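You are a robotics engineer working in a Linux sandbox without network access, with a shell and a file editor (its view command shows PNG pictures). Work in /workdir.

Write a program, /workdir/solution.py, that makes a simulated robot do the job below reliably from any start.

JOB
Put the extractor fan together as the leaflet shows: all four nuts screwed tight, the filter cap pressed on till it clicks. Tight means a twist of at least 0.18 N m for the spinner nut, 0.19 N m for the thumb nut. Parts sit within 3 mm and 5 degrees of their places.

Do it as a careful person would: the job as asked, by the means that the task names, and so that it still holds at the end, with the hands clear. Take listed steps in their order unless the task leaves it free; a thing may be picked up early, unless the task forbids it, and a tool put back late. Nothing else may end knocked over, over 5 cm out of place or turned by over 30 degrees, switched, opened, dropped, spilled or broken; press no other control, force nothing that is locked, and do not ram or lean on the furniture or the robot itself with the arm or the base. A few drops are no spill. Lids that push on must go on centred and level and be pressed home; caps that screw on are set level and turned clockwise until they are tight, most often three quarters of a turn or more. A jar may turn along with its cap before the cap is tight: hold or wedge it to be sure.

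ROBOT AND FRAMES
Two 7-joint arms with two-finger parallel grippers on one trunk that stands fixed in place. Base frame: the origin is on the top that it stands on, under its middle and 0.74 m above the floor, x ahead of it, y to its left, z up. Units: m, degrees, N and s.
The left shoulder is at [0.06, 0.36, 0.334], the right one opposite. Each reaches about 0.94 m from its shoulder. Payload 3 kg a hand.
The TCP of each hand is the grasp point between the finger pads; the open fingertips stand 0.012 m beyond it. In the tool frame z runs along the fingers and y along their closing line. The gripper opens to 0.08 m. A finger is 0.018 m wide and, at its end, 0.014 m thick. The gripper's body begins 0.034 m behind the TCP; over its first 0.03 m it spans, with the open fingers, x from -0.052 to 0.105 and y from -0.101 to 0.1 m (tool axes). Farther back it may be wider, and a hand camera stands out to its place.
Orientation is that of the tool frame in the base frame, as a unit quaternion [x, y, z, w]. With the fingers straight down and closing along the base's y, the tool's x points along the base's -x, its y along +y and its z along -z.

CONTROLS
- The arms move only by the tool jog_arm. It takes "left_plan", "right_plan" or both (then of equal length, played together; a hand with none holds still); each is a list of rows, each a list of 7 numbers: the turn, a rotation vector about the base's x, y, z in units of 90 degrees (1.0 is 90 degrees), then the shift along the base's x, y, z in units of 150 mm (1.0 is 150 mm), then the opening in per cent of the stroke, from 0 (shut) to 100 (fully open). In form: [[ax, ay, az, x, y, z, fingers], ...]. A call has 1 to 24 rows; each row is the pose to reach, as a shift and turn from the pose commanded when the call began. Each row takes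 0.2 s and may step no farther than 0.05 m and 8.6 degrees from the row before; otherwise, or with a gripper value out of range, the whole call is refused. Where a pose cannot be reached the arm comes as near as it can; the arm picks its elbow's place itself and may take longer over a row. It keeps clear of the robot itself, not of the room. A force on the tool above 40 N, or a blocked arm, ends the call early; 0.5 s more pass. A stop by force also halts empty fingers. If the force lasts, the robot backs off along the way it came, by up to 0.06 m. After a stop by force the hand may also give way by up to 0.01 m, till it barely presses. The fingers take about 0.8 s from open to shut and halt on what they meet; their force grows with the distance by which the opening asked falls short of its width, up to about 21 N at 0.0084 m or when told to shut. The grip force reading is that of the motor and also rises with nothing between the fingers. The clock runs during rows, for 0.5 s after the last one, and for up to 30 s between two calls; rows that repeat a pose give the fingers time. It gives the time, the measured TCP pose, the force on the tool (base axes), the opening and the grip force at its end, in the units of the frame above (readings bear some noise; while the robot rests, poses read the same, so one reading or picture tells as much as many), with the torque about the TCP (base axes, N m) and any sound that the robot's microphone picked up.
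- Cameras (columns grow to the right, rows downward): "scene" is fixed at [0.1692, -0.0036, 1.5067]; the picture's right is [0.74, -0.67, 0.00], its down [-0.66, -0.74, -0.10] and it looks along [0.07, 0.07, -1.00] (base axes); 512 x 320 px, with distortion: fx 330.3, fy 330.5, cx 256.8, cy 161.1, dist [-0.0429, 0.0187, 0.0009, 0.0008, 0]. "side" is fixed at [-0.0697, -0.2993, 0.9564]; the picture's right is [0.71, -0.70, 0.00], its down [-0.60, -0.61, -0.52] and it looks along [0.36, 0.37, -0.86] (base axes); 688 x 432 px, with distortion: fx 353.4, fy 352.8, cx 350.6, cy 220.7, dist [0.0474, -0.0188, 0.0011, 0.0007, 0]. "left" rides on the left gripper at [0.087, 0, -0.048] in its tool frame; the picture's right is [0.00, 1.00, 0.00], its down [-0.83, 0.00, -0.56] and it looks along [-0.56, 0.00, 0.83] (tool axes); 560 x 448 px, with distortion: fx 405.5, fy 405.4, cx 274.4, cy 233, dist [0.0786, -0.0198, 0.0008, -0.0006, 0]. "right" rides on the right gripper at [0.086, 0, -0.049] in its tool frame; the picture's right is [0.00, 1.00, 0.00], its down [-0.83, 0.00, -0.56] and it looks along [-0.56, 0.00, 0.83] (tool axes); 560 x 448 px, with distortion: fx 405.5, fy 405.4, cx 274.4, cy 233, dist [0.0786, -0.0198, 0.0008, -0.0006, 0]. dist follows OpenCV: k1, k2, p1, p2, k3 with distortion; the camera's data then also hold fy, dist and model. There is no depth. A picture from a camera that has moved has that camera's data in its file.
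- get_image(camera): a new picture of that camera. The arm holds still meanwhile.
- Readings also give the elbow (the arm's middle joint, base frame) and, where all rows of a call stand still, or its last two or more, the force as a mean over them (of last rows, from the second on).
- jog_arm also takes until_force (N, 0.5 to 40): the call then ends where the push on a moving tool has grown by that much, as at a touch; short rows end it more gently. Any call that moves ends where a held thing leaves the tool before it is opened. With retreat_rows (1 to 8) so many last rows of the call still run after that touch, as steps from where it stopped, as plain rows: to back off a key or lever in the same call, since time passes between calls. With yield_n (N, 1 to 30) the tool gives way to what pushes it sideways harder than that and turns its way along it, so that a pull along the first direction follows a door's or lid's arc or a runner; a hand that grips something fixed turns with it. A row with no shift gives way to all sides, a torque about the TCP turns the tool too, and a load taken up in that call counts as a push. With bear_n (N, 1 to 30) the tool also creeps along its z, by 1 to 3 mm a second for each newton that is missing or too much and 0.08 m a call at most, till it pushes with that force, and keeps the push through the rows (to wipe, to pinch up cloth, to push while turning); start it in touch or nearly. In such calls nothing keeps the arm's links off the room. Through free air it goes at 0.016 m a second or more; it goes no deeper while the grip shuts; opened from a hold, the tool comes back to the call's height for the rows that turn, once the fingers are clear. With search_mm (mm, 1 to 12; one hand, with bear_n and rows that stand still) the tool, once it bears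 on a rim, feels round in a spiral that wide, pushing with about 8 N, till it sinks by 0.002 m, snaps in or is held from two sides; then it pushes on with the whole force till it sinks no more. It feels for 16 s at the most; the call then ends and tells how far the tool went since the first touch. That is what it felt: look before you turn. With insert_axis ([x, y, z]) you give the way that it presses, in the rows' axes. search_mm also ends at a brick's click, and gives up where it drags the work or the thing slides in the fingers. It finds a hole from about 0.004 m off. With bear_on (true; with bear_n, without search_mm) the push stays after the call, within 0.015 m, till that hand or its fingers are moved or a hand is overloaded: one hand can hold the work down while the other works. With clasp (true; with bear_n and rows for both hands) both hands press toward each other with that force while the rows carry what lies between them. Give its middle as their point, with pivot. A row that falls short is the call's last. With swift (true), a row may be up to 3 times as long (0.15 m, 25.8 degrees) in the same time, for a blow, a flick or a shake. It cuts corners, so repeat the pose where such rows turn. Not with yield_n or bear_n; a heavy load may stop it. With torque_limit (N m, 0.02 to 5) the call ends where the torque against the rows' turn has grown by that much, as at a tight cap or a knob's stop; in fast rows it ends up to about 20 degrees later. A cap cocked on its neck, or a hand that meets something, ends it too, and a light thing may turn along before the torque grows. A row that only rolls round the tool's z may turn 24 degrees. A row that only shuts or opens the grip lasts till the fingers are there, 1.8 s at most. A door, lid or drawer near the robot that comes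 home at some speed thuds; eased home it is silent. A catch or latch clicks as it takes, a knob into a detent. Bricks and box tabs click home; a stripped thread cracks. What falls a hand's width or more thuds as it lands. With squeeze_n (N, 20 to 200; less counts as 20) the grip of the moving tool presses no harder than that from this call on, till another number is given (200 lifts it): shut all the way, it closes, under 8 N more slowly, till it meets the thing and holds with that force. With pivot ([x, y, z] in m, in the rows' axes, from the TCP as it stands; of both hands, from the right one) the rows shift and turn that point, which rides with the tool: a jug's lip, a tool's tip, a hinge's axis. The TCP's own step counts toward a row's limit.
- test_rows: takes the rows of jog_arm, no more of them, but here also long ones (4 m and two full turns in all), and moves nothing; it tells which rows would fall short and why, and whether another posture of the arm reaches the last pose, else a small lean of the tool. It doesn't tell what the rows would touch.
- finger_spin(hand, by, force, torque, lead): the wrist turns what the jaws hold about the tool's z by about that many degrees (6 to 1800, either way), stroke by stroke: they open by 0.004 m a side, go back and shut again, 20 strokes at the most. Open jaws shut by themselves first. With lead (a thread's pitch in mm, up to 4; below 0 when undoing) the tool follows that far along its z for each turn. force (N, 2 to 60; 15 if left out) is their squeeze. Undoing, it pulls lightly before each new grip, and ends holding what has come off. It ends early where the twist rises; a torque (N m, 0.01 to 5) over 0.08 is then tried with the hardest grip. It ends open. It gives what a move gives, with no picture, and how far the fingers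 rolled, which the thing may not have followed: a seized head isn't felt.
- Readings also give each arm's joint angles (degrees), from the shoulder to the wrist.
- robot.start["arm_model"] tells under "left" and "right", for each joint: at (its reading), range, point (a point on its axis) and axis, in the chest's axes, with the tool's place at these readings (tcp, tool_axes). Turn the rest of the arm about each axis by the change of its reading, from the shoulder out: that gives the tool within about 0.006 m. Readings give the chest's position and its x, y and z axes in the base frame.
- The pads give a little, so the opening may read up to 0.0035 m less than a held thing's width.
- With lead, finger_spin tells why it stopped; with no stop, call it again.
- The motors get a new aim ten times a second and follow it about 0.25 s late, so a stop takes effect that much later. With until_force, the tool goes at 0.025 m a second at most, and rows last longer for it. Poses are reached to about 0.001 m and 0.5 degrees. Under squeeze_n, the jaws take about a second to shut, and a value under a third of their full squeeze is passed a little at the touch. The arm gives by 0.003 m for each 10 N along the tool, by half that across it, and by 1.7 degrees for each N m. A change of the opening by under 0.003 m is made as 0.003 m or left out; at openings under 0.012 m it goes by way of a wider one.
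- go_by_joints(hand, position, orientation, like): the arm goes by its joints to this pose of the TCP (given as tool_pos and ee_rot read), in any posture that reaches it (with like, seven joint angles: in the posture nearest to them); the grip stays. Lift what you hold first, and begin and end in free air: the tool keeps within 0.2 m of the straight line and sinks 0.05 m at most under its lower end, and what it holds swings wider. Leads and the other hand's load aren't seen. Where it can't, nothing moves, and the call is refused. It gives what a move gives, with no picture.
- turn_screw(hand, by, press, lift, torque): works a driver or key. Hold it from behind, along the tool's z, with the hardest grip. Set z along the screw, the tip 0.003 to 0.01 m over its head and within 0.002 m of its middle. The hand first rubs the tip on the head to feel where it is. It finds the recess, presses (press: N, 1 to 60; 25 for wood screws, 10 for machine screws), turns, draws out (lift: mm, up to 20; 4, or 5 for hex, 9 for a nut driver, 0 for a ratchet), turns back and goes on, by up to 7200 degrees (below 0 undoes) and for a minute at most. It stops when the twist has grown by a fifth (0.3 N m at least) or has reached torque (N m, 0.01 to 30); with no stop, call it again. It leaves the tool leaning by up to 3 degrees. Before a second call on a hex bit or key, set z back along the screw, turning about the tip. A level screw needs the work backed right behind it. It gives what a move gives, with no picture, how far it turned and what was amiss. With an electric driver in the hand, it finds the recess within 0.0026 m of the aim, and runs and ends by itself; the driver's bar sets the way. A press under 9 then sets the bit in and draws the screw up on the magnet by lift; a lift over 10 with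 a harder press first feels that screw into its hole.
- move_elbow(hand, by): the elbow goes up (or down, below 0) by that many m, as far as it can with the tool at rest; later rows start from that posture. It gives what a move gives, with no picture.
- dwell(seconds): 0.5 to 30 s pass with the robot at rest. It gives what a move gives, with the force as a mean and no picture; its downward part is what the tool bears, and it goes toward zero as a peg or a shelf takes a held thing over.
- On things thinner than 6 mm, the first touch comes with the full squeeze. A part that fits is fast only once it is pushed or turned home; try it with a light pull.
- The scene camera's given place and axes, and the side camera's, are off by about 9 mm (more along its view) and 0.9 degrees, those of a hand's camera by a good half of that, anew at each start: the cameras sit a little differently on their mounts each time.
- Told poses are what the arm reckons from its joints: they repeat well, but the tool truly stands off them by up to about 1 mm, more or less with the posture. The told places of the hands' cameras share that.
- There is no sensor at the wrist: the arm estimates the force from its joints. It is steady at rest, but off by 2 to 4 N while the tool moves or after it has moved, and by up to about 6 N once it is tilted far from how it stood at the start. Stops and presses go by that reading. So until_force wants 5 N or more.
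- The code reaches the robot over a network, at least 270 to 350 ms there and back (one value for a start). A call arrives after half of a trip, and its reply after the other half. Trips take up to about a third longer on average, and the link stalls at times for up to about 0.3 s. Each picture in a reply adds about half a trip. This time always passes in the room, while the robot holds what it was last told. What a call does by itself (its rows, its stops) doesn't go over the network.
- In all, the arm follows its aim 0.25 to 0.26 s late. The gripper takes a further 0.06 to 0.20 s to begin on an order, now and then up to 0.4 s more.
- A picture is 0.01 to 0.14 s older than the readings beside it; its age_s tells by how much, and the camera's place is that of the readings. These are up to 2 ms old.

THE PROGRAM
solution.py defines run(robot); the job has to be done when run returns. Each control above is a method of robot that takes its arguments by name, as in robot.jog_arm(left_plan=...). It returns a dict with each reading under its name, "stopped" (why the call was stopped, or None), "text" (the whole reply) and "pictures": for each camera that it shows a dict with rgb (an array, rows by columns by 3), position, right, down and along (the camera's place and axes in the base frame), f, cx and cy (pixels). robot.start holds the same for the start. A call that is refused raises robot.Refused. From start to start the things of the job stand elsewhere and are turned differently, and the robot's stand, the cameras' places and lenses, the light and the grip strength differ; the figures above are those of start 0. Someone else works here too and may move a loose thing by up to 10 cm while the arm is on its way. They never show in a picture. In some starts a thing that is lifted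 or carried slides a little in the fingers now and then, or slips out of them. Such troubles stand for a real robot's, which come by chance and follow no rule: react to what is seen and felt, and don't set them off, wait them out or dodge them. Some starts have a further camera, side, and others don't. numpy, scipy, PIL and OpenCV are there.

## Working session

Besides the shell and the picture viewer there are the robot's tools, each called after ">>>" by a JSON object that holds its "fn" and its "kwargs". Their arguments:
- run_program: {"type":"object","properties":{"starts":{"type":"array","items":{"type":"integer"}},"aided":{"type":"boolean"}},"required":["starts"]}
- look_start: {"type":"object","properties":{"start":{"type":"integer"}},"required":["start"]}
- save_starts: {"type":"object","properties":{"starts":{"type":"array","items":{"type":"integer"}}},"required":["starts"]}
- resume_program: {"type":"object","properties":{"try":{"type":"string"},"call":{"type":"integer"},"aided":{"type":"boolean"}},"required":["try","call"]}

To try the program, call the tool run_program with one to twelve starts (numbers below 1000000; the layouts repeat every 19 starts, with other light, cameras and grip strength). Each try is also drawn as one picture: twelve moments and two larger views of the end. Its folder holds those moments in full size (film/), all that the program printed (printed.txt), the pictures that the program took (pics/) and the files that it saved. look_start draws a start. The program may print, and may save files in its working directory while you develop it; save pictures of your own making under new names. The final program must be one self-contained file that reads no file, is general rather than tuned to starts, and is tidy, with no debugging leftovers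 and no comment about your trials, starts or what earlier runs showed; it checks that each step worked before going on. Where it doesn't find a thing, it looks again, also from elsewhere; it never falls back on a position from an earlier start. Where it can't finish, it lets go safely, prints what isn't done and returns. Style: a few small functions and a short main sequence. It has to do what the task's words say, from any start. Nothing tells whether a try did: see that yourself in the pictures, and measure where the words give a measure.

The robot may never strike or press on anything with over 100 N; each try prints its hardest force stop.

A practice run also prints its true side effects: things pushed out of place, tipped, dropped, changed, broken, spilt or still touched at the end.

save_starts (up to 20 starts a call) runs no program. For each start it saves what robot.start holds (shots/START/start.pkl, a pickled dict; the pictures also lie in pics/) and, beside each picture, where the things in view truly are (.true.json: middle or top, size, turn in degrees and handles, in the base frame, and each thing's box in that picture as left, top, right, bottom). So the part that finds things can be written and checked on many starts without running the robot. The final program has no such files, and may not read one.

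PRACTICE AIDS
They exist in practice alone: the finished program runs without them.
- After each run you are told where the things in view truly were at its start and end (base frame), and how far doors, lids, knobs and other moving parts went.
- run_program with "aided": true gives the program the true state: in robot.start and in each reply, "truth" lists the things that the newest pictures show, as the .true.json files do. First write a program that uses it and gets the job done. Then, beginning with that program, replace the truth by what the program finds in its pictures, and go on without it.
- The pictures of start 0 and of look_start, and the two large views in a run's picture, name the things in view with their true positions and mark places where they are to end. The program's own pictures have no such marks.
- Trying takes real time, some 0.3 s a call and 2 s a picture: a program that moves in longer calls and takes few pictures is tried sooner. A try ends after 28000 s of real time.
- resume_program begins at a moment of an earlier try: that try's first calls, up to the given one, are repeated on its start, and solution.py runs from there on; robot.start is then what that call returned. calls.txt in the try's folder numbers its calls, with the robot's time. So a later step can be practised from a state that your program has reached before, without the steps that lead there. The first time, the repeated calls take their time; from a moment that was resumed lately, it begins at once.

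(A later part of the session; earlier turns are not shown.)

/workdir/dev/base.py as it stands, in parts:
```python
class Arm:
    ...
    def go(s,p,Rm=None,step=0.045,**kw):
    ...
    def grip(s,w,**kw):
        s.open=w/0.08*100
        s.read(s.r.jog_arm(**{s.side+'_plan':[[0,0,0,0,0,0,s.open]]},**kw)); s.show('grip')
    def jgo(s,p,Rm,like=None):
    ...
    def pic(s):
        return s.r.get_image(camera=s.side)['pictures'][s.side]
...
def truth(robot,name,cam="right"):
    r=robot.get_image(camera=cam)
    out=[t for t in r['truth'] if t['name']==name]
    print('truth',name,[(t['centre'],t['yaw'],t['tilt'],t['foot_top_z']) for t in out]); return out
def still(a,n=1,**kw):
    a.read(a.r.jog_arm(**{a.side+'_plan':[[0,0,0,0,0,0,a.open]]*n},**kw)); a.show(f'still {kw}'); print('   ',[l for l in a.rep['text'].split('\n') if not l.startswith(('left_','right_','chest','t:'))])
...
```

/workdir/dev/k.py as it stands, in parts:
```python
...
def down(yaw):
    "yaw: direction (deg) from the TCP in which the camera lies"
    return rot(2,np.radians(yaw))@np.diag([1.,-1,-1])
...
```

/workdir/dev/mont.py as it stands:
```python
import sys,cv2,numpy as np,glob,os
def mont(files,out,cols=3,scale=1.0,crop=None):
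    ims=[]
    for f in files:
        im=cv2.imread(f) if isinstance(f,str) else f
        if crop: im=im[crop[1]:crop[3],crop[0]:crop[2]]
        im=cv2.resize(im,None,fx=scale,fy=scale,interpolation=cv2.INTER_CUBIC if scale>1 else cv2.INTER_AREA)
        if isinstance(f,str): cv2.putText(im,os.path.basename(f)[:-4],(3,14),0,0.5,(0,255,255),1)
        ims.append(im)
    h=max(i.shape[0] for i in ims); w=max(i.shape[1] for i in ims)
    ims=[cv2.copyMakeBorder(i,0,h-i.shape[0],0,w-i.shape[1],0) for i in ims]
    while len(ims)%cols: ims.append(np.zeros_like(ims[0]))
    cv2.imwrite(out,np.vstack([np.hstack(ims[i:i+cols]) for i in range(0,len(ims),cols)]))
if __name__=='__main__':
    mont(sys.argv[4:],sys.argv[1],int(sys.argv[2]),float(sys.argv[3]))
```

>>> {"fn": "resume_program", "kwargs": {"try": "runs/005_start0", "call": 57, "aided": true}}

```text
start 0: the program ran to its end; ended at 295 s after 36 calls; force stops 0; side effects: none; picture: runs/006_start0/film.png
truly, at the start (base frame, m): fan housing middle [0.276, 0.308, 0.042], turned -93.0 degrees; impeller middle [0.172, 0.104, 0.013], turned -100.0 degrees; rubber sleeve middle [0.422, 0.13, 0.01], turned -8.0 degrees; rubber sleeve middle [0.463, 0.149, 0.01], turned -143.0 degrees; rubber sleeve middle [0.422, 0.716, 0.01], turned -76.0 degrees; fan grille middle [0.184, 0.523, 0.015], turned 4.0 degrees; grease filter middle [0.131, -0.15, 0.009], turned 94.0 degrees; spinner nut middle [0.467, 0.342, 0.01], turned -79.0 degrees; thumb nut middle [0.433, 0.25, 0.008], turned -68.0 degrees; thumb nut middle [0.391, -0.239, 0.008], turned 111.0 degrees; thumb nut middle [0.437, 0.0, 0.008], turned -39.0 degrees; filter cap middle [0.362, 0.525, 0.009], turned 105.0 degrees; leaflet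 middle [0.62, 0.237, 0.133], turned -88.0 degrees; leaflet middle [0.624, -0.445, 0.133], turned -90.0 degrees
truly, at the end (base frame, m): fan housing middle [0.303, -0.017, 0.042], turned -101.0 degrees; impeller middle [0.303, -0.018, 0.049], turned -104.0 degrees; rubber sleeve middle [0.389, -0.033, 0.056], turned -9.0 degrees; rubber sleeve middle [0.275, 0.067, 0.056], turned -137.0 degrees; rubber sleeve middle [0.422, 0.716, 0.01], turned -76.0 degrees; fan grille middle [0.184, 0.523, 0.015], turned 4.0 degrees; grease filter middle [0.131, -0.15, 0.009], turned 94.0 degrees; spinner nut middle [0.303, -0.017, 0.072], turned -137.0 degrees; thumb nut middle [0.433, 0.25, 0.008], turned -68.0 degrees; thumb nut middle [0.391, -0.239, 0.008], turned 111.0 degrees; thumb nut middle [0.437, 0.0, 0.008], turned -39.0 degrees; filter cap middle [0.362, 0.525, 0.009], turned 105.0 degrees; leaflet middle [0.62, 0.237, 0.133], turned -88.0 degrees; pot brush middle [0.335, -0.355, 0.041], turned -180.0 degrees
p t 275.1 [0.4627 0.1495 0.0183] stop: None q [ 51.8  44.7  -0.2 101.9   0.1  33.2  21.6] F [-0.1, -0.2, -0.1] M [-0.1, 0.0, -0.01] open 0.0157 21.1
right go [0.463 0.149 0.14 ] t 276.5 [0.4633 0.1484 0.1402] stop: None q [ 51.4  30.8   0.2 104.8  -0.3  44.3  21.7] F [-0.6, 0.4, -0.9] M [-0.15, 0.0, -0.11] open 0.0157 21.0
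right jgo [0.2744 0.0662 0.14  ] [ 54.   8.   9. 142.  -2.  30.  35.] t 279.1 [0.2738 0.066  0.14  ] stop: None q [ 53.3   7.7   9.8 142.   -2.7  30.7  35.5] F [0.4, 1.4, 0.9] M [-0.17, 0.03, 0.05] open 0.0157 20.9
right go [0.2744 0.0662 0.11  ] t 280.1 [0.2747 0.0665 0.1105] stop: None q [ 53.2  12.1   9.5 142.1  -4.   25.5  36.2] F [-1.0, 0.7, -0.2] M [-0.23, -0.18, 0.14] open 0.0157 21.0
truth rubber sleeve [([0.275, 0.067, 0.102], -143.0, 0, [0.092, 0.112]), ([0.422, 0.716, 0.01], -76.0, 0, [0.0, 0.02])]
right go [0.2744 0.0662 0.06  ] t 282.6 [0.2748 0.0668 0.0876] stop: stopped in row 2 (right hand): the force on the tool changed by as much as was asked; the commanded pose now lies on the row's line, as far along as the tool got q [ 53.6  15.7   8.8 141.8  -5.5  22.4  37.3] F [-0.5, 2.1, -0.3] M [-0.13, -0.12, 0.1] open 0.0173 21.3
truth rubber sleeve [([0.275, 0.067, 0.08], -141.0, 0, [0.07, 0.09]), ([0.422, 0.716, 0.01], -76.0, 0, [0.0, 0.02])]
right still {'bear_n': 5, 'search_mm': 3} t 291.0 [0.2746 0.0668 0.0638] stop: stopped in row 2 (right hand): it sank and bears again, or is held from two sides; the commanded pose is now the measured one q [ 54.4  19.6   7.7 141.   -7.4  19.5  38.3] F [-0.1, 0.1, 0.5] M [0.01, -0.01, 0.16] open 0.017 21.3
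    ["right joints allow a turn about the tool's z of: [130.0, -290.0]", 'the right tool went since the first touch: [-0.0001, -0.0001, -0.0003]', 'stopped in row 2 (right hand): it sank and bears again, or is held from two sides; the commanded pose is now the measured one']
truth rubber sleeve [([0.275, 0.067, 0.056], -137.0, 0, [0.046, 0.066]), ([0.422, 0.716, 0.01], -76.0, 0, [0.0, 0.02])]
right grip t 292.7 [0.2747 0.0668 0.0638] stop: None q [ 54.4  19.6   7.7 141.   -7.4  19.5  38.3] F [0.2, 0.3, -0.4] M [0.01, 0.01, 0.16] open 0.0352 0.2
right go [0.2744 0.0662 0.14  ] t 293.9 [0.2743 0.0662 0.1397] stop: None q [ 52.1   7.7  10.9 142.2  -2.6  29.9  34.9] F [-0.3, 0.5, 0.2] M [0.13, -0.14, 0.11] open 0.0352 0.1
truth rubber sleeve [([0.389, -0.033, 0.056], -9.0, 0, [0.046, 0.066]), ([0.275, 0.067, 0.056], -137.0, 0, [0.046, 0.066]), ([0.422, 0.716, 0.01], -76.0, 0, [0.0, 0.02])]
```

```bash
cd /workdir; d=$(ls -d runs/* | tail -1); echo $d; sed -e 's/q \[[^]]*\]//' -e 's/; the commanded pose[^F]*//' $d/printed.txt | cut -c1-300 | head -22; tail -1 $d/calls.txt
```

```text
runs/006_start0
left spin {'by': 1800, 'lead': 1.0, 'torque': 0.25} t 220.2 [ 0.3041 -0.017   0.0823] stop: None  F [-1.8, 0.9, -0.8] M [-0.06, -0.11, -0.11] open 0.0416 0.1
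    ['fingers rolled: 970.0', 'strokes: 6']
truth spinner nut [([0.304, -0.018, 0.072], -11.0, 0, [0.062, 0.082])]
left spin {'by': 1800, 'lead': 1.0, 'torque': 0.25} t 243.9 [ 0.3042 -0.017   0.0823] stop: the twist at the wrist rose to the torque asked for  F [-1.7, -0.2, -2.1] M [0.01, 0.13, -0.14] open 0.0413 0.0
    ['fingers rolled: 107.0', 'strokes: 3', 'stopped: the twist at the wrist rose to the torque asked for']
truth spinner nut [([0.303, -0.017, 0.072], -137.0, 0, [0.062, 0.082])]
left go [ 0.3042 -0.017   0.1523] t 245.9 [ 0.3035 -0.0172  0.1528] stop: None  F [1.8, -0.8, -2.1] M [0.06, 0.42, -0.2] open 0.0413 0.0
truth fan housing [([0.303, -0.017, 0.042], -101.0, 0, [0.0, 0.083])]
left jgo [0.35 0.62 0.25] [-19. -23. -23. 154. -12.  48. -33.] t 250.1 [0.3499 0.6198 0.2499] stop: None  F [-0.3, -1.7, -1.0] M [0.34, 0.19, -0.15] open 0.0413 0.3
right grip t 251.4 [ 0.3502 -0.3501  0.2998] stop: None  F [-0.1, -0.2, 0.1] M [0.16, -0.09, 0.07] open 0.0355 0.1
right jgo [0.422 0.13  0.12 ] [ 51.  27.   3. 114.  -2.  38.  25.] t 255.4 [0.422  0.1297 0.1195] stop: None  F [-0.6, 1.0, 1.1] M [-0.07, -0.02, 0.17] open 0.0355 0.1
right go [0.422 0.13  0.018] t 256.8 [0.4229 0.1306 0.0189] stop: None  F [0.4, 1.0, 0.4] M [-0.11, -0.02, 0.23] open 0.0355 0.2
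right grip t 258.1 [0.4225 0.1301 0.0186] stop: None  F [0.4, 1.1, 0.0] M [-0.08, -0.06, 0.23] open 0.0157 21.4
right go [0.422 0.13  0.14 ] t 259.5 [0.421  0.1298 0.1395] stop: None  F [0.4, 0.4, -0.8] M [-0.13, 0.12, 0.13] open 0.0157 20.9
right jgo [ 0.3894 -0.0338  0.14  ] [ 43.   6.   2. 145.  -0.  30.  15.] t 261.9 [ 0.3896 -0.034   0.1401] stop: None  F [0.6, -0.1, -0.4] M [0.06, 0.23, 0.12] open 0.0157 21.1
right go [ 0.3894 -0.0338  0.11  ] t 263.0 [ 0.3895 -0.0341  0.1101] stop: None  F [0.2, 1.1, -0.3] M [-0.25, -0.19, 0.13] open 0.0157 21.5
truth rubber sleeve [([0.389, -0.034, 0.102], -8.0, 0, [0.092, 0.112]), ([0.463, 0.149, 0.01], -143.0, 0, [0.0, 0.02]), ([0.422, 0.716, 0.01], -76.0, 0, [0.0, 0.02])]
right go [ 0.3894 -0.0338  0.06  ] t 266.4 [ 0.389  -0.034   0.0659] stop: stopped in row 2 (right hand): the force on the tool changed by as much as was askedF [-0.5, 0.7, -0.8] M [-0.13, 0.0, 0.03] open 0.0173 20.4
truth rubber sleeve [([0.389, -0.034, 0.058], -8.0, 0, [0.048, 0.068]), ([0.422, 0.716, 0.01], -76.0, 0, [0.0, 0.02])]
right grip t 268.3 [ 0.3892 -0.0339  0.0662] stop: None  F [-0.9, 1.1, -0.6] M [-0.14, -0.03, 0.03] open 0.0352 0.2
right go [ 0.3894 -0.0338  0.14  ] t 269.6 [ 0.3897 -0.0334  0.1401] stop: None  F [-0.2, 0.3, -0.6] M [-0.18, 0.0, 0.12] open 0.0352 0.1
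truth rubber sleeve [([0.389, -0.034, 0.056], -9.0, 0, [0.046, 0.066]), ([0.463, 0.149, 0.01], -143.0, 0, [0.0, 0.02]), ([0.422, 0.716, 0.01], -76.0, 0, [0.0, 0.02])]
93 294.3 s get_image
```

```bash
cd /workdir; cat > dev/pr.sh <<'EOF'
#!/bin/bash
d=${1:-$(ls -d runs/* | tail -1)}; echo $d; sed -e 's/; the commanded pose[^F]*//' $d/printed.txt | cut -c1-${2:-260}
EOF
chmod +x dev/pr.sh; cat > dev/e5.py <<'EOF'
def run(robot):
    L=Arm(robot,'left'); A=Arm(robot,'right')
    A.jgo([0.35,-0.35,0.3],down(180))
    H=np.array([0.3032,-0.017]); a0=-101+90
    S=[H+0.088*np.array([np.cos(a),np.sin(a)]) for a in np.radians(a0+120*np.arange(3))]
    L.grip(0.035); p=(0.422,0.716)
    L.jgo([*p,0.12],down(180),like=[-45,20,0,120,0,40,0]); L.go([*p,0.018],down(180)); L.grip(0); L.go([*p,0.18]); L.jgo([0.40,0.3,0.2],down(150),like=[10,0,0,150,0,30,0])
    L.jgo([*S[2],0.15],down(130),like=[60,10,0,140,0,30,0]); L.go([*S[2],0.11],down(130)); L.go([*S[2],0.066],until_force=8)
    if L.p[2]>0.07: still(L,2,bear_n=5,search_mm=3)
    L.grip(0.06); L.go([*S[2],0.2]); truth(robot,'rubber sleeve','left')
    L.jgo([0.38,0.55,0.2],down(120),like=[-30,-10,0,150,0,40,0])
    L.jgo([0.184,0.523,0.1],down(53),like=[-53,18,0,160,150,0,0]); L.go([0.184,0.523,0.026],down(53)); L.pic(); L.grip(0); L.go([0.184,0.523,0.12]); truth(robot,'fan grille','left')
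    L.jgo([0.36,0.55,0.2],down(90),like=[-30,-10,0,150,0,40,0]); g=truth(robot,'fan grille','left')[0]
    L.jgo([*H,0.16],down(130),like=[60,10,0,140,0,30,0]); truth(robot,'fan grille','left'); truth(robot,'fan housing','left')
EOF
cat dev/k.py dev/base.py dev/e5.py > solution.py
```

```text
(no output)
```

>>> {"fn": "resume_program", "kwargs": {"try": "runs/006_start0", "call": 93, "aided": true}}

```text
start 0: the program ran to its end; ended at 338 s after 26 calls; force stops 4, the hardest at 77 N; side effects: vent grille is still touched; picture: runs/007_start0/film.png
truly, at the start (base frame, m): fan housing middle [0.276, 0.308, 0.042], turned -93.0 degrees; impeller middle [0.172, 0.104, 0.013], turned -100.0 degrees; rubber sleeve middle [0.422, 0.13, 0.01], turned -8.0 degrees; rubber sleeve middle [0.463, 0.149, 0.01], turned -143.0 degrees; rubber sleeve middle [0.422, 0.716, 0.01], turned -76.0 degrees; fan grille middle [0.184, 0.523, 0.015], turned 4.0 degrees; grease filter middle [0.131, -0.15, 0.009], turned 94.0 degrees; spinner nut middle [0.467, 0.342, 0.01], turned -79.0 degrees; thumb nut middle [0.433, 0.25, 0.008], turned -68.0 degrees; thumb nut middle [0.391, -0.239, 0.008], turned 111.0 degrees; thumb nut middle [0.437, 0.0, 0.008], turned -39.0 degrees; filter cap middle [0.362, 0.525, 0.009], turned 105.0 degrees; leaflet middle [0.62, 0.237, 0.133], turned -88.0 degrees; leaflet middle [0.624, -0.445, 0.133], turned -90.0 degrees
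truly, at the end (base frame, m): fan housing middle [0.303, -0.017, 0.042], turned -101.0 degrees; impeller middle [0.303, -0.018, 0.049], turned -104.0 degrees; rubber sleeve middle [0.422, 0.716, 0.01], turned -76.0 degrees; fan grille middle [0.179, 0.526, 0.109], turned 4.0 degrees; grease filter middle [0.131, -0.15, 0.009], turned 94.0 degrees; spinner nut middle [0.303, -0.017, 0.072], turned -137.0 degrees; thumb nut middle [0.433, 0.25, 0.008], turned -68.0 degrees; thumb nut middle [0.391, -0.239, 0.008], turned 111.0 degrees; thumb nut middle [0.437, 0.0, 0.008], turned -39.0 degrees; filter cap middle [0.362, 0.525, 0.009], turned 105.0 degrees; pot brush middle [0.335, -0.355, 0.041], turned -180.0 degrees; pump collar middle [0.355, -0.465, 0.015], turned 180.0 degrees; pump spring middle [0.25, -0.32, 0.013], turned -180.0 degrees; brush cup middle [0.23, -0.39, 0.024], turned -180.0 degrees; amber soap bottle middle [0.36, -0.55, 0.052], turned -94.0 degrees; leaflet middle [0.624, -0.445, 0.133], turned -90.0 degrees
t at 40 N (the readings are from after the stop); the commanded pose is now the measured one q [ 66.9  14.6   0.2 141.3  -0.1  24.1  17.1] F [-1.4, 1.0, 0.2] M [0.07, 0.11, -0.06] open 0.0 0.0
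    ["left joints allow a turn about the tool's z of: [270.0, -140.0]", 'the left tool went since the first touch: [0.0007, 0.0012, 0.0]', 'stops so far: 4, the hardest at 77 N', 'stopped in row 2 (left hand): the force on the tool passed its limit at 40 N (the readings are from after the stop); the commanded pose is now the measured one']
left grip t 317.7 [ 0.2463 -0.0819  0.0953] stop: None q [ 66.9  14.6   0.2 141.3  -0.1  24.   17.1] F [-1.3, -0.3, -1.9] M [0.07, 0.11, -0.05] open 0.0598 0.1
left go [ 0.2455 -0.0834  0.2   ] t 319.3 [ 0.245  -0.0832  0.2003] stop: None q [ 66.    0.1   1.3 140.2   0.   39.5  17.3] F [-0.3, 1.2, -2.9] M [-0.07, 0.15, -0.17] open 0.0598 0.0
truth rubber sleeve [([0.389, -0.033, 0.056], -9.0, 0, [0.046, 0.066]), ([0.275, 0.067, 0.056], -137.0, 0, [0.046, 0.066]), ([0.422, 0.716, 0.01], -76.0, 0, [0.0, 0.02])]
left jgo [0.38 0.55 0.2 ] [-31. -17.   1. 160.   0.  38. -91.] t 323.6 [0.3795 0.5503 0.2   ] stop: None q [-30.6 -17.6  -0.2 159.9  -0.1  37.5 -90.6] F [0.6, -0.4, -1.9] M [-0.04, 0.13, -0.09] open 0.0598 0.1
left jgo [0.184 0.523 0.1  ] [-127.    9.   85.  162.  152.  -19.   37.] t 328.2 [0.1844 0.5227 0.1   ] stop: None q [-127.7    8.8   85.1  161.9  152.2  -19.2   37. ] F [-0.5, 0.5, -2.6] M [-0.05, 0.16, -0.12] open 0.0598 0.1
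left go [0.184 0.523 0.026] t 330.5 [0.184  0.5232 0.0259] stop: None q [-35.4  15.6   2.4 164.3 127.5  -0.8  72.2] F [0.0, -0.6, -1.8] M [0.07, 0.0, 0.0] open 0.0598 0.1
left grip t 332.4 [0.1838 0.5231 0.0258] stop: None q [-35.5  15.6   2.4 164.3 127.6  -0.9  72.2] F [0.1, -0.8, -1.9] M [0.1, 0.03, 0.01] open 0.039 20.8
left go [0.184 0.523 0.12 ] t 334.9 [0.184  0.523  0.1199] stop: None q [-155.5    6.9  108.8  160.5  163.4  -22.8   21.5] F [0.1, 0.4, -4.6] M [-0.03, 0.09, -0.21] open 0.039 21.1
truth fan grille [([0.179, 0.526, 0.109], 4.0, 0, [0.093, 0.125])]
refused [0.36, 0.55, 0.2] [ -29.  -21.   -3.  163.   -2.   38. -121.] it found no way there; nothing moved
truth fan grille [([0.179, 0.526, 0.109], 4.0, 0, [0.093, 0.125])]
refused [np.float64(0.3032), np.float64(-0.017), 0.16] [ 66.   1.  -9. 147.   0.  32.   7.] it found no way there; nothing moved
truth fan grille [([0.179, 0.526, 0.109], 4.0, 0, [0.093, 0.125])]
truth fan housing [([0.303, -0.017, 0.042], -101.0, 0, [0.0, 0.083])]
```

```bash
cd /workdir; d=$(ls -d runs/* | tail -1); tail -1 $d/calls.txt; python3 dev/mont.py tmp/a.png 3 0.9 $(ls $d/pics/*left.png | tail -6)
```

```text
117 337.5 s get_image
```

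View /workdir/tmp/a.png

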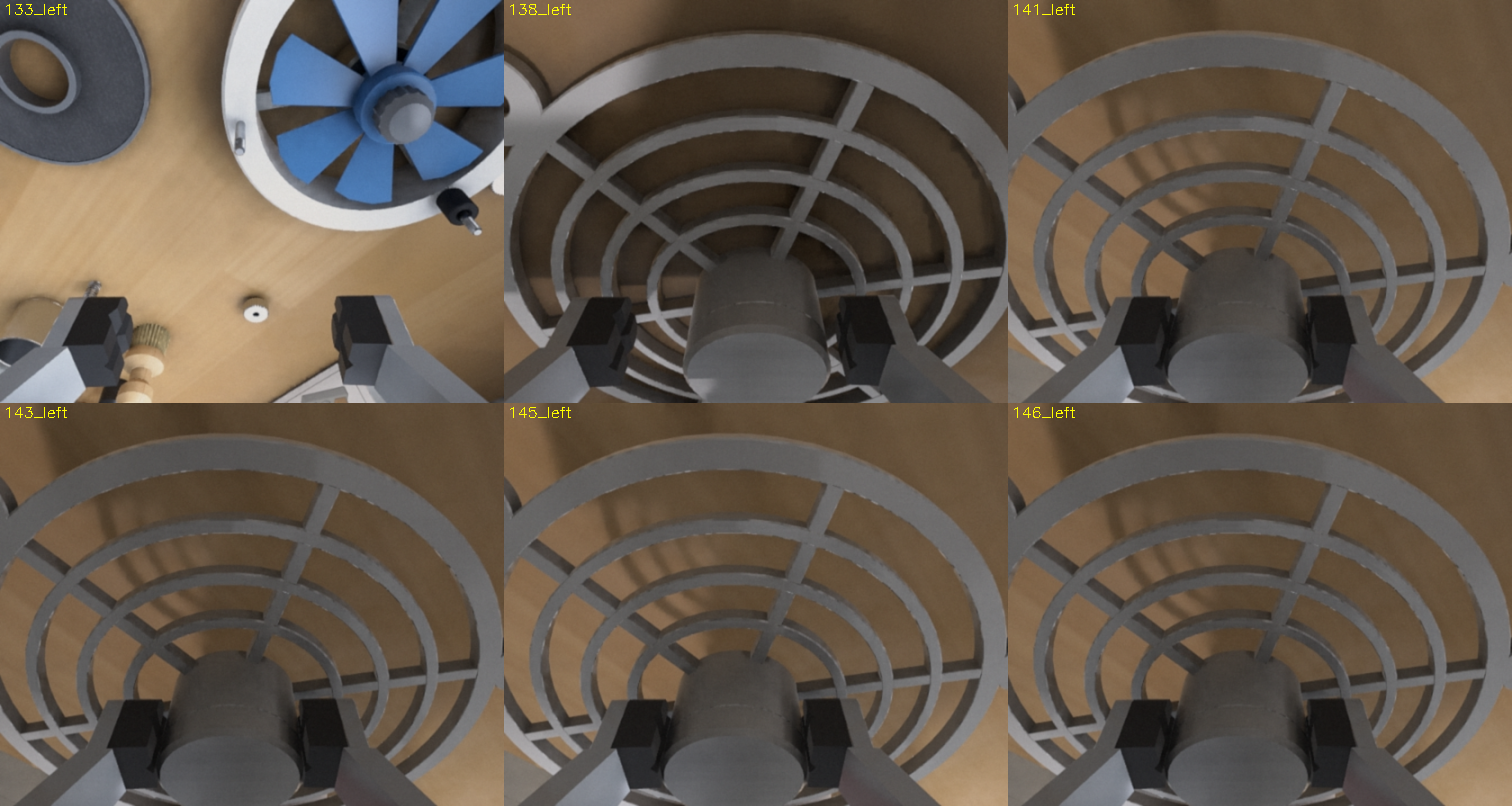

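```bash
cd /workdir; dev/pr.sh "" 330 | head -12
```

```text
runs/007_start0
right jgo [ 0.35 -0.35  0.3 ] [ 53. -66. -46. 161. -42.  80.  39.] t 297.5 [ 0.35   -0.3506  0.3002] stop: None q [ 49.  -63.7 -43.3 161.8 -39.2  77.3  36.3] F [0.0, 0.4, 0.3] M [-0.14, 0.07, 0.11] open 0.0352 0.0
left grip t 298.7 [0.3499 0.6199 0.2498] stop: None q [-19.9 -22.5 -22.6 153.7 -11.5  47.8 -33.1] F [-0.5, -1.8, -1.5] M [0.18, 0.14, -0.04] open 0.0355 0.1
left jgo [0.422 0.716 0.12 ] [-43.  14.  -1. 136.   1.  30. -45.] t 300.8 [0.424  0.7011 0.1332] stop: stopped (left hand): the force on the tool passed its limit at 77 N (the readings are from after the stop)F [0.5, -3.3, -0.2] M [0.39, 0.08, -0.29] open 0.0355 0.1
left go [0.422 0.716 0.018] t 301.9 [0.4239 0.7011 0.131 ] stop: stopped in row 2 (left hand): the force on the tool passed its limit at 40 N (the readings are from after the stop)F [0.2, -0.8, -2.1] M [0.09, 0.03, -0.07] open 0.0355 0.1
left grip t 303.4 [0.4243 0.7009 0.1307] stop: None q [-39.4  11.6  -3.4 138.2  -1.8  29.7 -42. ] F [-0.8, -2.9, -2.4] M [0.13, 0.05, 0.02] open 0.0 14.7
left go [0.422 0.716 0.18 ] t 304.6 [0.4237 0.7004 0.1455] stop: stopped in row 2 (left hand): the force on the tool passed its limit at 40 N (the readings are from after the stop)F [-3.2, -1.5, -1.0] M [0.07, -0.18, -0.17] open 0.0 0.0
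left jgo [0.4 0.3 0.2] [ 12. -23.  -2. 164.  -1.  38. -19.] t 307.1 [0.4002 0.2998 0.1999] stop: None q [ 11.6 -22.7  -1.7 164.5  -1.5  38.  -18.8] F [0.1, 0.5, -1.8] M [-0.06, 0.31, -0.13] open 0.0 0.0
left jgo [ 0.2455 -0.0834  0.15  ] [ 69.   7.  -2. 141.   0.  32.  17.] t 309.8 [ 0.2453 -0.0838  0.1491] stop: None q [ 67.8   6.8  -0.4 141.2  -0.1  32.1  17.3] F [0.3, 0.9, -0.9] M [-0.04, 0.19, -0.21] open 0.0 0.0
left go [ 0.2455 -0.0834  0.11  ] t 310.8 [ 0.246  -0.0832  0.1111] stop: None q [ 67.3  12.3   0.  141.3   0.1  26.4  17.1] F [-1.1, 0.1, -0.3] M [-0.05, 0.04, 0.02] open 0.0 0.0
left go [ 0.2455 -0.0834  0.066 ] t 312.6 [ 0.2457 -0.0831  0.0953] stop: stopped in row 2 (left hand): the force on the tool changed by as much as was askedF [-1.7, 0.7, -0.7] M [0.05, 0.0, 0.03] open 0.0 0.0
left still {'bear_n': 5, 'search_mm': 3} t 315.9 [ 0.2465 -0.0817  0.0953] stop: stopped in row 2 (left hand): the force on the tool passed its limit at 40 N (the readings are from after the stop)F [-1.4, 1.0, 0.2] M [0.07, 0.11, -0.06] open 0.0 0.0
```

```bash
cd /workdir; cat > dev/base2.py <<'EOF'
import numpy as np
from scipy.spatial.transform import Rotation as R
np.set_printoptions(precision=4,suppress=True,linewidth=160)
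SH={'left':np.array([0.06,0.36,0.334]),'right':np.array([0.06,-0.36,0.334])}
def tool(yaw,pitch=0): return R.from_euler('z',yaw,degrees=True)*R.from_quat([1,0,0,0])*R.from_euler('y',pitch,degrees=True)
class Arm:
    def __init__(s,robot,side):
        s.r=robot; s.side=side; s.read(robot.start); s.cp,s.cR=s.p,s.R; s.open=s.rep[side+'_opening']/0.08*100; s.mid=45 if side=='right' else -45
    def read(s,rep):
        s.rep=rep; s.p=np.array(rep[s.side+'_tool_pos']); s.R=R.from_quat(rep[s.side+'_ee_rot']); s.q=np.array(rep[s.side+'_joint angles'])
    def show(s,tag):
        r=s.rep; print(s.side[0],tag,'t',r['t'],'p',s.p,'err',((s.p-s.cp)*1000).round(1),np.degrees((s.R*s.cR.inv()).as_rotvec()).round(1),'q',s.q.round(),'F',r[s.side+'_ft_force'],'M',r[s.side+'_moment'],'w',r[s.side+'_opening'],r[s.side+'_finger_force'],[l[:90] for l in r['text'].split('\n') if not l.startswith(('left','right','chest','t:'))] or '')
    def cyl(s,p,Rm):
        d=p-SH[s.side]; az=np.degrees(np.arctan2(d[1],d[0])); m=Rm.as_matrix(); yaw=np.degrees(np.arctan2(m[1,0],m[0,0]))
        return np.array([np.hypot(d[0],d[1]),az,p[2],(yaw-180-az-s.mid+180)%360-180+s.mid,np.degrees(np.arcsin(m[2,0]))])
    def pose(s,c):
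        a=np.radians(c[1]); return np.array([SH[s.side][0]+c[0]*np.cos(a),SH[s.side][1]+c[0]*np.sin(a),c[2]]),tool(c[3]+180+c[1],c[4])
    def play(s,poses,tag='',**kw):
        for i in range(0,len(poses),24):
            ch=poses[i:i+24]
            rows=[[*((x[1]*s.cR.inv()).as_rotvec()/(np.pi/2)),*((x[0]-s.cp)/0.15),x[2] if len(x)>2 else s.open] for x in ch]
            s.read(s.r.jog_arm(**{s.side+'_plan':[list(map(float,r)) for r in rows]},**kw))
            s.cp,s.cR=ch[-1][:2]; s.open=rows[-1][6]
            if s.rep['stopped'] or 'bear_n' in kw:
                s.show(tag); s.cp,s.cR=s.p,s.R
                if s.rep['stopped']: return False
            else: s.show(tag)
        return True
    def go(s,p,roll=None,pitch=None,step=0.04,**kw):
        a=s.cyl(s.cp,s.cR); b=s.cyl(np.array(p,float),s.cR); b[3]=a[3] if roll is None else roll; b[4]=a[4] if pitch is None else pitch
        d=b-a; n=int(np.ceil(max(1e-6,np.linalg.norm([d[0],np.radians(d[1])*max(a[0],b[0]),d[2]])/step,np.hypot(d[1]+d[3],d[4])/8)))
        return s.play([s.pose(a+d*i/n) for i in range(1,n+1)],f'go{np.round(p,3)}',**kw)
    def grip(s,w,**kw): s.play([(s.cp,s.cR,w/0.08*100)],'grip',**kw)
    def still(s,n=2,**kw): s.play([(s.cp,s.cR)]*n,f'still{kw}',**kw)
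    def pic(s): return s.r.get_image(camera=s.side)
    def roll(s,to,dz=0,step=23.5,pre=None,post=None,**kw):
        a=s.cyl(s.cp,s.cR); d=to-a[3]; n=int(np.ceil(abs(d)/step)); w=s.open if pre is None else pre/0.0008
        P=[(*s.pose(a+np.array([0,0,dz,d,0])*i/n),w) for i in range(0 if pre is not None else 1,n+1)]
        if post is not None: P.append((*P[-1][:2],post/0.0008))
        return s.play(P,f'roll{to:.0f}',**kw)
def truth(robot,name,cam="right"):
    r=robot.get_image(camera=cam)
    out=[t for t in r['truth'] if t['name']==name]
    print('truth',name,[(t['centre'],t['yaw'],t['tilt']) for t in out],[(t['centre'],t['yaw']) for t in r['truth'] if t['name']=='fan housing']); return out
EOF
cat > dev/e6.py <<'EOF'
def run(robot):
    L=Arm(robot,'left'); A=Arm(robot,'right')
    H=np.array([0.3032,-0.017]); a0=-101+90
    S=[H+0.088*np.array([np.cos(a),np.sin(a)]) for a in np.radians(a0+120*np.arange(3))]
    A.go([0.42,-0.4,0.35],0,0)
    L.grip(0.035); p=(0.422,0.716)
    L.go([0.42,0.62,0.2],45,0); L.go([*p,0.1],45); L.go([*p,0.018]); L.grip(0); L.go([*p,0.15])
    L.go([*S[2],0.15],0); L.go([*S[2],0.11]); L.go([*S[2],0.066],until_force=8)
    if L.p[2]>0.07: L.still(bear_n=5,search_mm=3)
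    L.grip(0.06); L.go([*S[2],0.2]); truth(robot,'rubber sleeve','left')
    g=np.array([0.184,0.523])-0.0095*np.array([np.cos(np.radians(94)),np.sin(np.radians(94))])
    L.go([0.38,0.5,0.2],0,20); L.go([*g,0.14],0,35); L.pic(); L.go([*g,0.023]); L.pic(); L.grip(0); L.go([*g,0.14]); t=truth(robot,'fan grille','left')[0]
    az0=L.cyl(L.cp,L.cR)[1]; az1=L.cyl(np.array([*H,0]),L.cR)[1]
    roll=((-101-t['yaw'])-(az1-az0)+60)%120-60
    L.go([0.38,0.45,0.16]); L.go([*H,0.15],roll); L.go([*H,0.115]); truth(robot,'fan grille','left')
    L.go([*H,0.086],until_force=6); truth(robot,'fan grille','left')
EOF
cat dev/base2.py dev/e6.py > solution.py
```

```text
(no output)
```

>>> {"fn": "resume_program", "kwargs": {"try": "runs/006_start0", "call": 93, "aided": true}}

```text
start 0: the program ran to its end; ended at 347 s after 27 calls; force stops 1, the hardest at 40 N; side effects: vent grille is still touched; picture: runs/008_start0/film.png
truly, at the start (base frame, m): fan housing middle [0.276, 0.308, 0.042], turned -93.0 degrees; impeller middle [0.172, 0.104, 0.013], turned -100.0 degrees; rubber sleeve middle [0.422, 0.13, 0.01], turned -8.0 degrees; rubber sleeve middle [0.463, 0.149, 0.01], turned -143.0 degrees; rubber sleeve middle [0.422, 0.716, 0.01], turned -76.0 degrees; fan grille middle [0.184, 0.523, 0.015], turned 4.0 degrees; grease filter middle [0.131, -0.15, 0.009], turned 94.0 degrees; spinner nut middle [0.467, 0.342, 0.01], turned -79.0 degrees; thumb nut middle [0.433, 0.25, 0.008], turned -68.0 degrees; thumb nut middle [0.391, -0.239, 0.008], turned 111.0 degrees; thumb nut middle [0.437, 0.0, 0.008], turned -39.0 degrees; filter cap middle [0.362, 0.525, 0.009], turned 105.0 degrees; leaflet middle [0.62, 0.237, 0.133], turned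 -88.0 degrees; leaflet middle [0.624, -0.445, 0.133], turned -90.0 degrees
truly, at the end (base frame, m): fan housing middle [0.303, -0.017, 0.042], turned -101.0 degrees; impeller middle [0.303, -0.018, 0.049], turned -104.0 degrees; rubber sleeve middle [0.275, 0.067, 0.056], turned -137.0 degrees; rubber sleeve middle [0.246, -0.083, 0.056], turned 161.0 degrees; fan grille middle [0.312, -0.018, 0.081], turned -101.0 degrees; grease filter middle [0.131, -0.15, 0.009], turned 94.0 degrees; thumb nut middle [0.391, -0.239, 0.008], turned 111.0 degrees; thumb nut middle [0.437, 0.0, 0.008], turned -39.0 degrees; filter cap middle [0.362, 0.525, 0.009], turned 105.0 degrees; pot brush middle [0.335, -0.355, 0.041], turned -180.0 degrees; leaflet middle [0.624, -0.445, 0.133], turned -90.0 degrees; pump collar middle [0.355, -0.465, 0.015], turned 180.0 degrees; amber soap bottle middle [0.36, -0.55, 0.052], turned -94.0 degrees; brush cup middle [0.23, -0.39, 0.024], turned -180.0 degrees; leaflet middle [0.625, 0.234, 0.133], turned -89.0 degrees; sink caddy middle [0.26, -0.565, 0.018], turned -90.0 degrees
0.056], -137.0, 0), ([0.246, -0.083, 0.056], 161.0, 0)] [([0.303, -0.017, 0.042], -101.0)]
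l go[0.38 0.5  0.2 ] t 327.2 p [0.3798 0.5012 0.1999] err [-0.2  1.2 -0.1] [ 0.1 -0.3  0. ] q [-14. -11. -10. 150.  -2.  61.   2.] F [0.3, -0.6, -1.5] M [0.21, 0.21, -0.01] w 0.0605 0.0 ['stops so far: 1, the hardest at 40 N']
l go[0.185 0.514 0.14 ] t 329.2 p [0.1841 0.5137 0.1398] err [-0.6  0.2 -0.2] [ 0.2 -0.2  0.1] q [-33. -17. -20. 168.  -6.  63.   5.] F [-0.3, 0.6, -1.8] M [-0.08, 0.29, 0.05] w 0.0605 0.0 ['stops so far: 1, the hardest at 40 N']
l go[0.185 0.514 0.023] t 331.2 p [0.1846 0.5136 0.0234] err [-0.1  0.1  0.4] [ 0.   0.1 -0. ] q [-30.  13. -18. 166.   9.  37.  -6.] F [0.5, 1.6, -2.1] M [-0.1, 0.31, -0.01] w 0.0605 0.1 ['stops so far: 1, the hardest at 40 N']
l grip t 333.8 p [0.1847 0.5136 0.0234] err [0.  0.1 0.4] [ 0.3 -0.2 -0. ] q [-30.  13. -18. 166.   9.  37.  -6.] F [0.6, 1.4, -1.9] M [-0.1, 0.28, -0.07] w 0.039 21.3 ['stops so far: 1, the hardest at 40 N']
l go[0.185 0.514 0.14 ] t 335.4 p [0.1843 0.5139 0.1404] err [-0.4  0.4  0.4] [ 0.3 -0.2 -0. ] q [-31. -18. -23. 168.  -7.  63.   6.] F [0.8, 0.4, -3.9] M [-0.13, 0.38, -0.11] w 0.039 21.1 ['stops so far: 1, the hardest at 40 N']
truth fan grille [([0.183, 0.523, 0.132], 4.0, 0)] [([0.303, -0.017, 0.042], -101.0)]
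l go[0.38 0.45 0.16] t 338.2 p [0.3803 0.4494 0.1602] err [ 0.3 -0.6  0.2] [ 0.2  0.  -0.2] q [-10.   2.  -6. 143.   0.  70.   0.] F [1.5, 0.8, -1.9] M [-0.15, 0.51, 0.0] w 0.039 21.1 ['stops so far: 1, the hardest at 40 N']
l go[ 0.303 -0.017  0.15 ] t 342.0 p [ 0.3024 -0.0169  0.1502] err [-0.8  0.1  0.2] [-0.1 -0.2 -0.1] q [ 30.  21.  28. 120.  -7.  76.   9.] F [1.1, 0.5, -2.0] M [0.11, 0.42, 0.07] w 0.039 21.0 ['stops so far: 1, the hardest at 40 N']
l go[ 0.303 -0.017  0.115] t 343.1 p [ 0.3032 -0.017   0.1151] err [0.  0.  0.1] [-0.2 -0.2  0.1] q [ 30.  25.  27. 120.  -9.  72.  10.] F [2.3, 0.1, -2.5] M [-0.04, 0.43, 0.0] w 0.039 20.9 ['stops so far: 1, the hardest at 40 N']
truth fan grille [([0.312, -0.018, 0.107], -101.0, 0)] [([0.303, -0.017, 0.042], -101.0)]
l go[ 0.303 -0.017  0.086] t 345.9 p [ 0.3031 -0.0164  0.0893] err [-0.1  0.6  3.3] [-0.1 -0.2 -0.1] q [ 31.  29.  26. 120. -11.  69.  11.] F [0.8, 1.2, 1.3] M [-0.07, 0.28, 0.07] w 0.039 20.9 ['stops so far: 1, the hardest at 40 N', 'stopped in row 1 (left hand): the force on the tool changed by as much as was asked; the c']
truth fan grille [([0.312, -0.018, 0.081], -101.0, 0)] [([0.303, -0.017, 0.042], -101.0)]
```

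```bash
cd /workdir; d=$(ls -d runs/* | tail -1); tail -1 $d/calls.txt; dev/pr.sh | head -14; python3 dev/mont.py tmp/a.png 3 0.9 $(ls $d/pics/*left.png | tail -5)
```

```text
120 346.2 s get_image
runs/008_start0
r go[ 0.42 -0.4   0.35] t 298.6 p [ 0.42   -0.4003  0.3496] err [ 0.  -0.3 -0.4] [ 0.1 -0.2  0. ] q [ 15. -36. -19. 149. -12.  66.  10.] F [-0.2, 0.1, -0.7] M [-0.13, -0.02, 0.2] w 0.0352 0.0 
l grip t 299.9 p [0.3498 0.6201 0.2497] err [0.  0.2 0. ] [0. 0. 0.] q [-20. -22. -23. 154. -12.  48. -33.] F [-0.9, -1.8, -2.1] M [0.14, 0.1, -0.05] w 0.0355 0.1 
l go[0.42 0.62 0.2 ] t 302.9 p [0.4196 0.6199 0.2001] err [-0.4 -0.1  0.1] [-0.2 -0.1  0.1] q [-25.  -6. -11. 147.  -1.  39.  46.] F [-2.0, -0.9, -1.0] M [0.06, -0.1, -0.01] w 0.0355 0.0 
l go[0.422 0.716 0.1  ] t 304.5 p [0.4218 0.7162 0.1002] err [-0.2  0.2  0.2] [-0.3  0.   0.2] q [-30.  18. -13. 136.   9.  28.  38.] F [-2.7, -0.7, -0.3] M [0.03, -0.23, -0.1] w 0.0355 0.1 
l go[0.422 0.716 0.018] t 306.0 p [0.4224 0.716  0.019 ] err [0.4 0.  1. ] [-0.2 -0.1  0.2] q [-34.  30.  -9. 133.  15.  18.  34.] F [-1.4, 0.3, -1.8] M [-0.03, 0.06, -0.11] w 0.0355 0.1 
l grip t 307.4 p [0.422  0.7156 0.0178] err [-0.  -0.4 -0.2] [-0.2 -0.1  0.2] q [-34.  30.  -9. 133.  15.  18.  34.] F [-1.4, 0.0, -1.8] M [0.01, 0.04, -0.15] w 0.0157 21.1 
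l go[0.422 0.716 0.15 ] t 309.1 p [0.4219 0.7164 0.1507] err [-0.1  0.4  0.7] [-0.2 -0.1  0.2] q [-28.  11. -17. 136.   6.  34.  41.] F [0.2, -0.7, -1.8] M [0.05, 0.18, -0.29] w 0.0157 20.9 
l go[ 0.245 -0.083  0.15 ] t 311.4 p [0.5403 0.5006 0.1499] err [260.3 569.2  -0.1] [ -0.5  -0.  110.9] q [-13.   9.  -3. 138.   1.  33.  32.] F [-0.9, 0.8, -2.2] M [-0.14, 0.14, -0.1] w 0.0157 21.2 ['stops so far: 1, the hardest at 40 N', 'stopped in row 8 (l
l go[ 0.245 -0.083  0.11 ] t 316.0 p [ 0.2454 -0.0832  0.11  ] err [-0.1  0.2  0. ] [-0.3 -0.1 -0.2] q [ 34.  15.  31. 141. -17.  27.  45.] F [-0.3, 0.5, -2.0] M [0.02, 0.21, -0.05] w 0.0157 20.8 ['stops so far: 1, the hardest at 40 N']
l go[ 0.245 -0.083  0.066] t 318.6 p [ 0.2452 -0.0827  0.066 ] err [-0.3  0.7  0. ] [ 0.2 -0.3 -0.2] q [ 39.  22.  25. 140. -25.  22.  52.] F [-2.0, 0.3, -0.8] M [-0.08, -0.09, -0.06] w 0.017 20.9 ['stops so far: 1, the hardest at 40 N']
l grip t 320.1 p [ 0.2452 -0.0826  0.0657] err [-0.3  0.8 -0.3] [ 0.2 -0.3 -0.2] q [ 39.  22.  25. 140. -25.  22.  52.] F [-2.0, 0.2, -0.9] M [-0.06, -0.07, -0.05] w 0.0605 0.1 ['stops so far: 1, the hardest at 40 N']
l go[ 0.245 -0.083  0.2  ] t 321.9 p [ 0.245  -0.083   0.2002] err [-0.5  0.4  0.2] [ 0.  -0.3 -0.2] q [ 30.   0.  37. 140.  -1.  40.  34.] F [-1.5, 0.8, -1.3] M [-0.02, -0.04, -0.25] w 0.0605 0.0 ['stops so far: 1, the hardest at 40 N']
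truth rubber sleeve [([0.389, -0.033, 0.056], -9.0, 0), ([0.275, 0.067, 0.056], -137.0, 0), ([0.246, -0.083, 0.056], 161.0, 0)] [([0.303, -0.017, 0.042], -101.0)]
```

View /workdir/tmp/a.png

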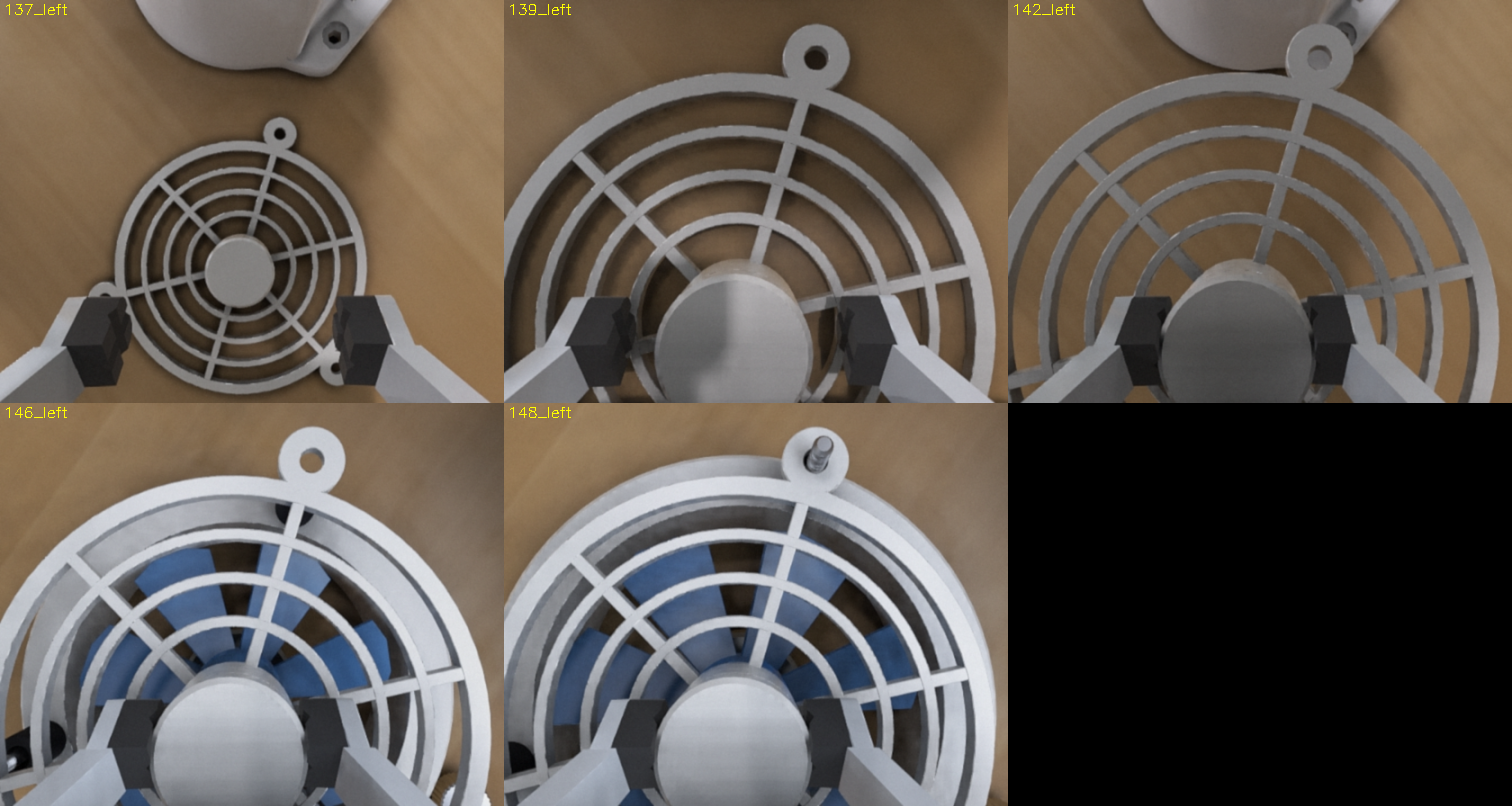

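```bash
cd /workdir; cat > dev/e7.py <<'EOF'
def run(robot):
    L=Arm(robot,'left'); A=Arm(robot,'right')
    H=np.array([0.3032,-0.017]); a0=-101+90
    S=[H+0.088*np.array([np.cos(a),np.sin(a)]) for a in np.radians(a0+120*np.arange(3))]
    L.grip(0.06); L.go([*H,0.18]); L.go([0.38,0.5,0.22],0,0)
    p=(0.437,0.0); A.grip(0.04)
    A.go([*p,0.2],90); A.go([*p,0.016]); A.grip(0); A.go([*p,0.14]); A.go([*S[0],0.13],190); A.go([*S[0],0.105]); truth(robot,'thumb nut')
    A.go([*S[0],0.088],until_force=5); truth(robot,'thumb nut')
    for i in range(14):
        ok=A.roll(-95,dz=-0.0008,torque_limit=0.15)
        if i%3==0: truth(robot,'thumb nut')
        if not ok: break
        A.roll(190,pre=0.036,post=0)
    truth(robot,'thumb nut')
EOF
cat dev/base2.py dev/e7.py > solution.py
```

```text
(no output)
```

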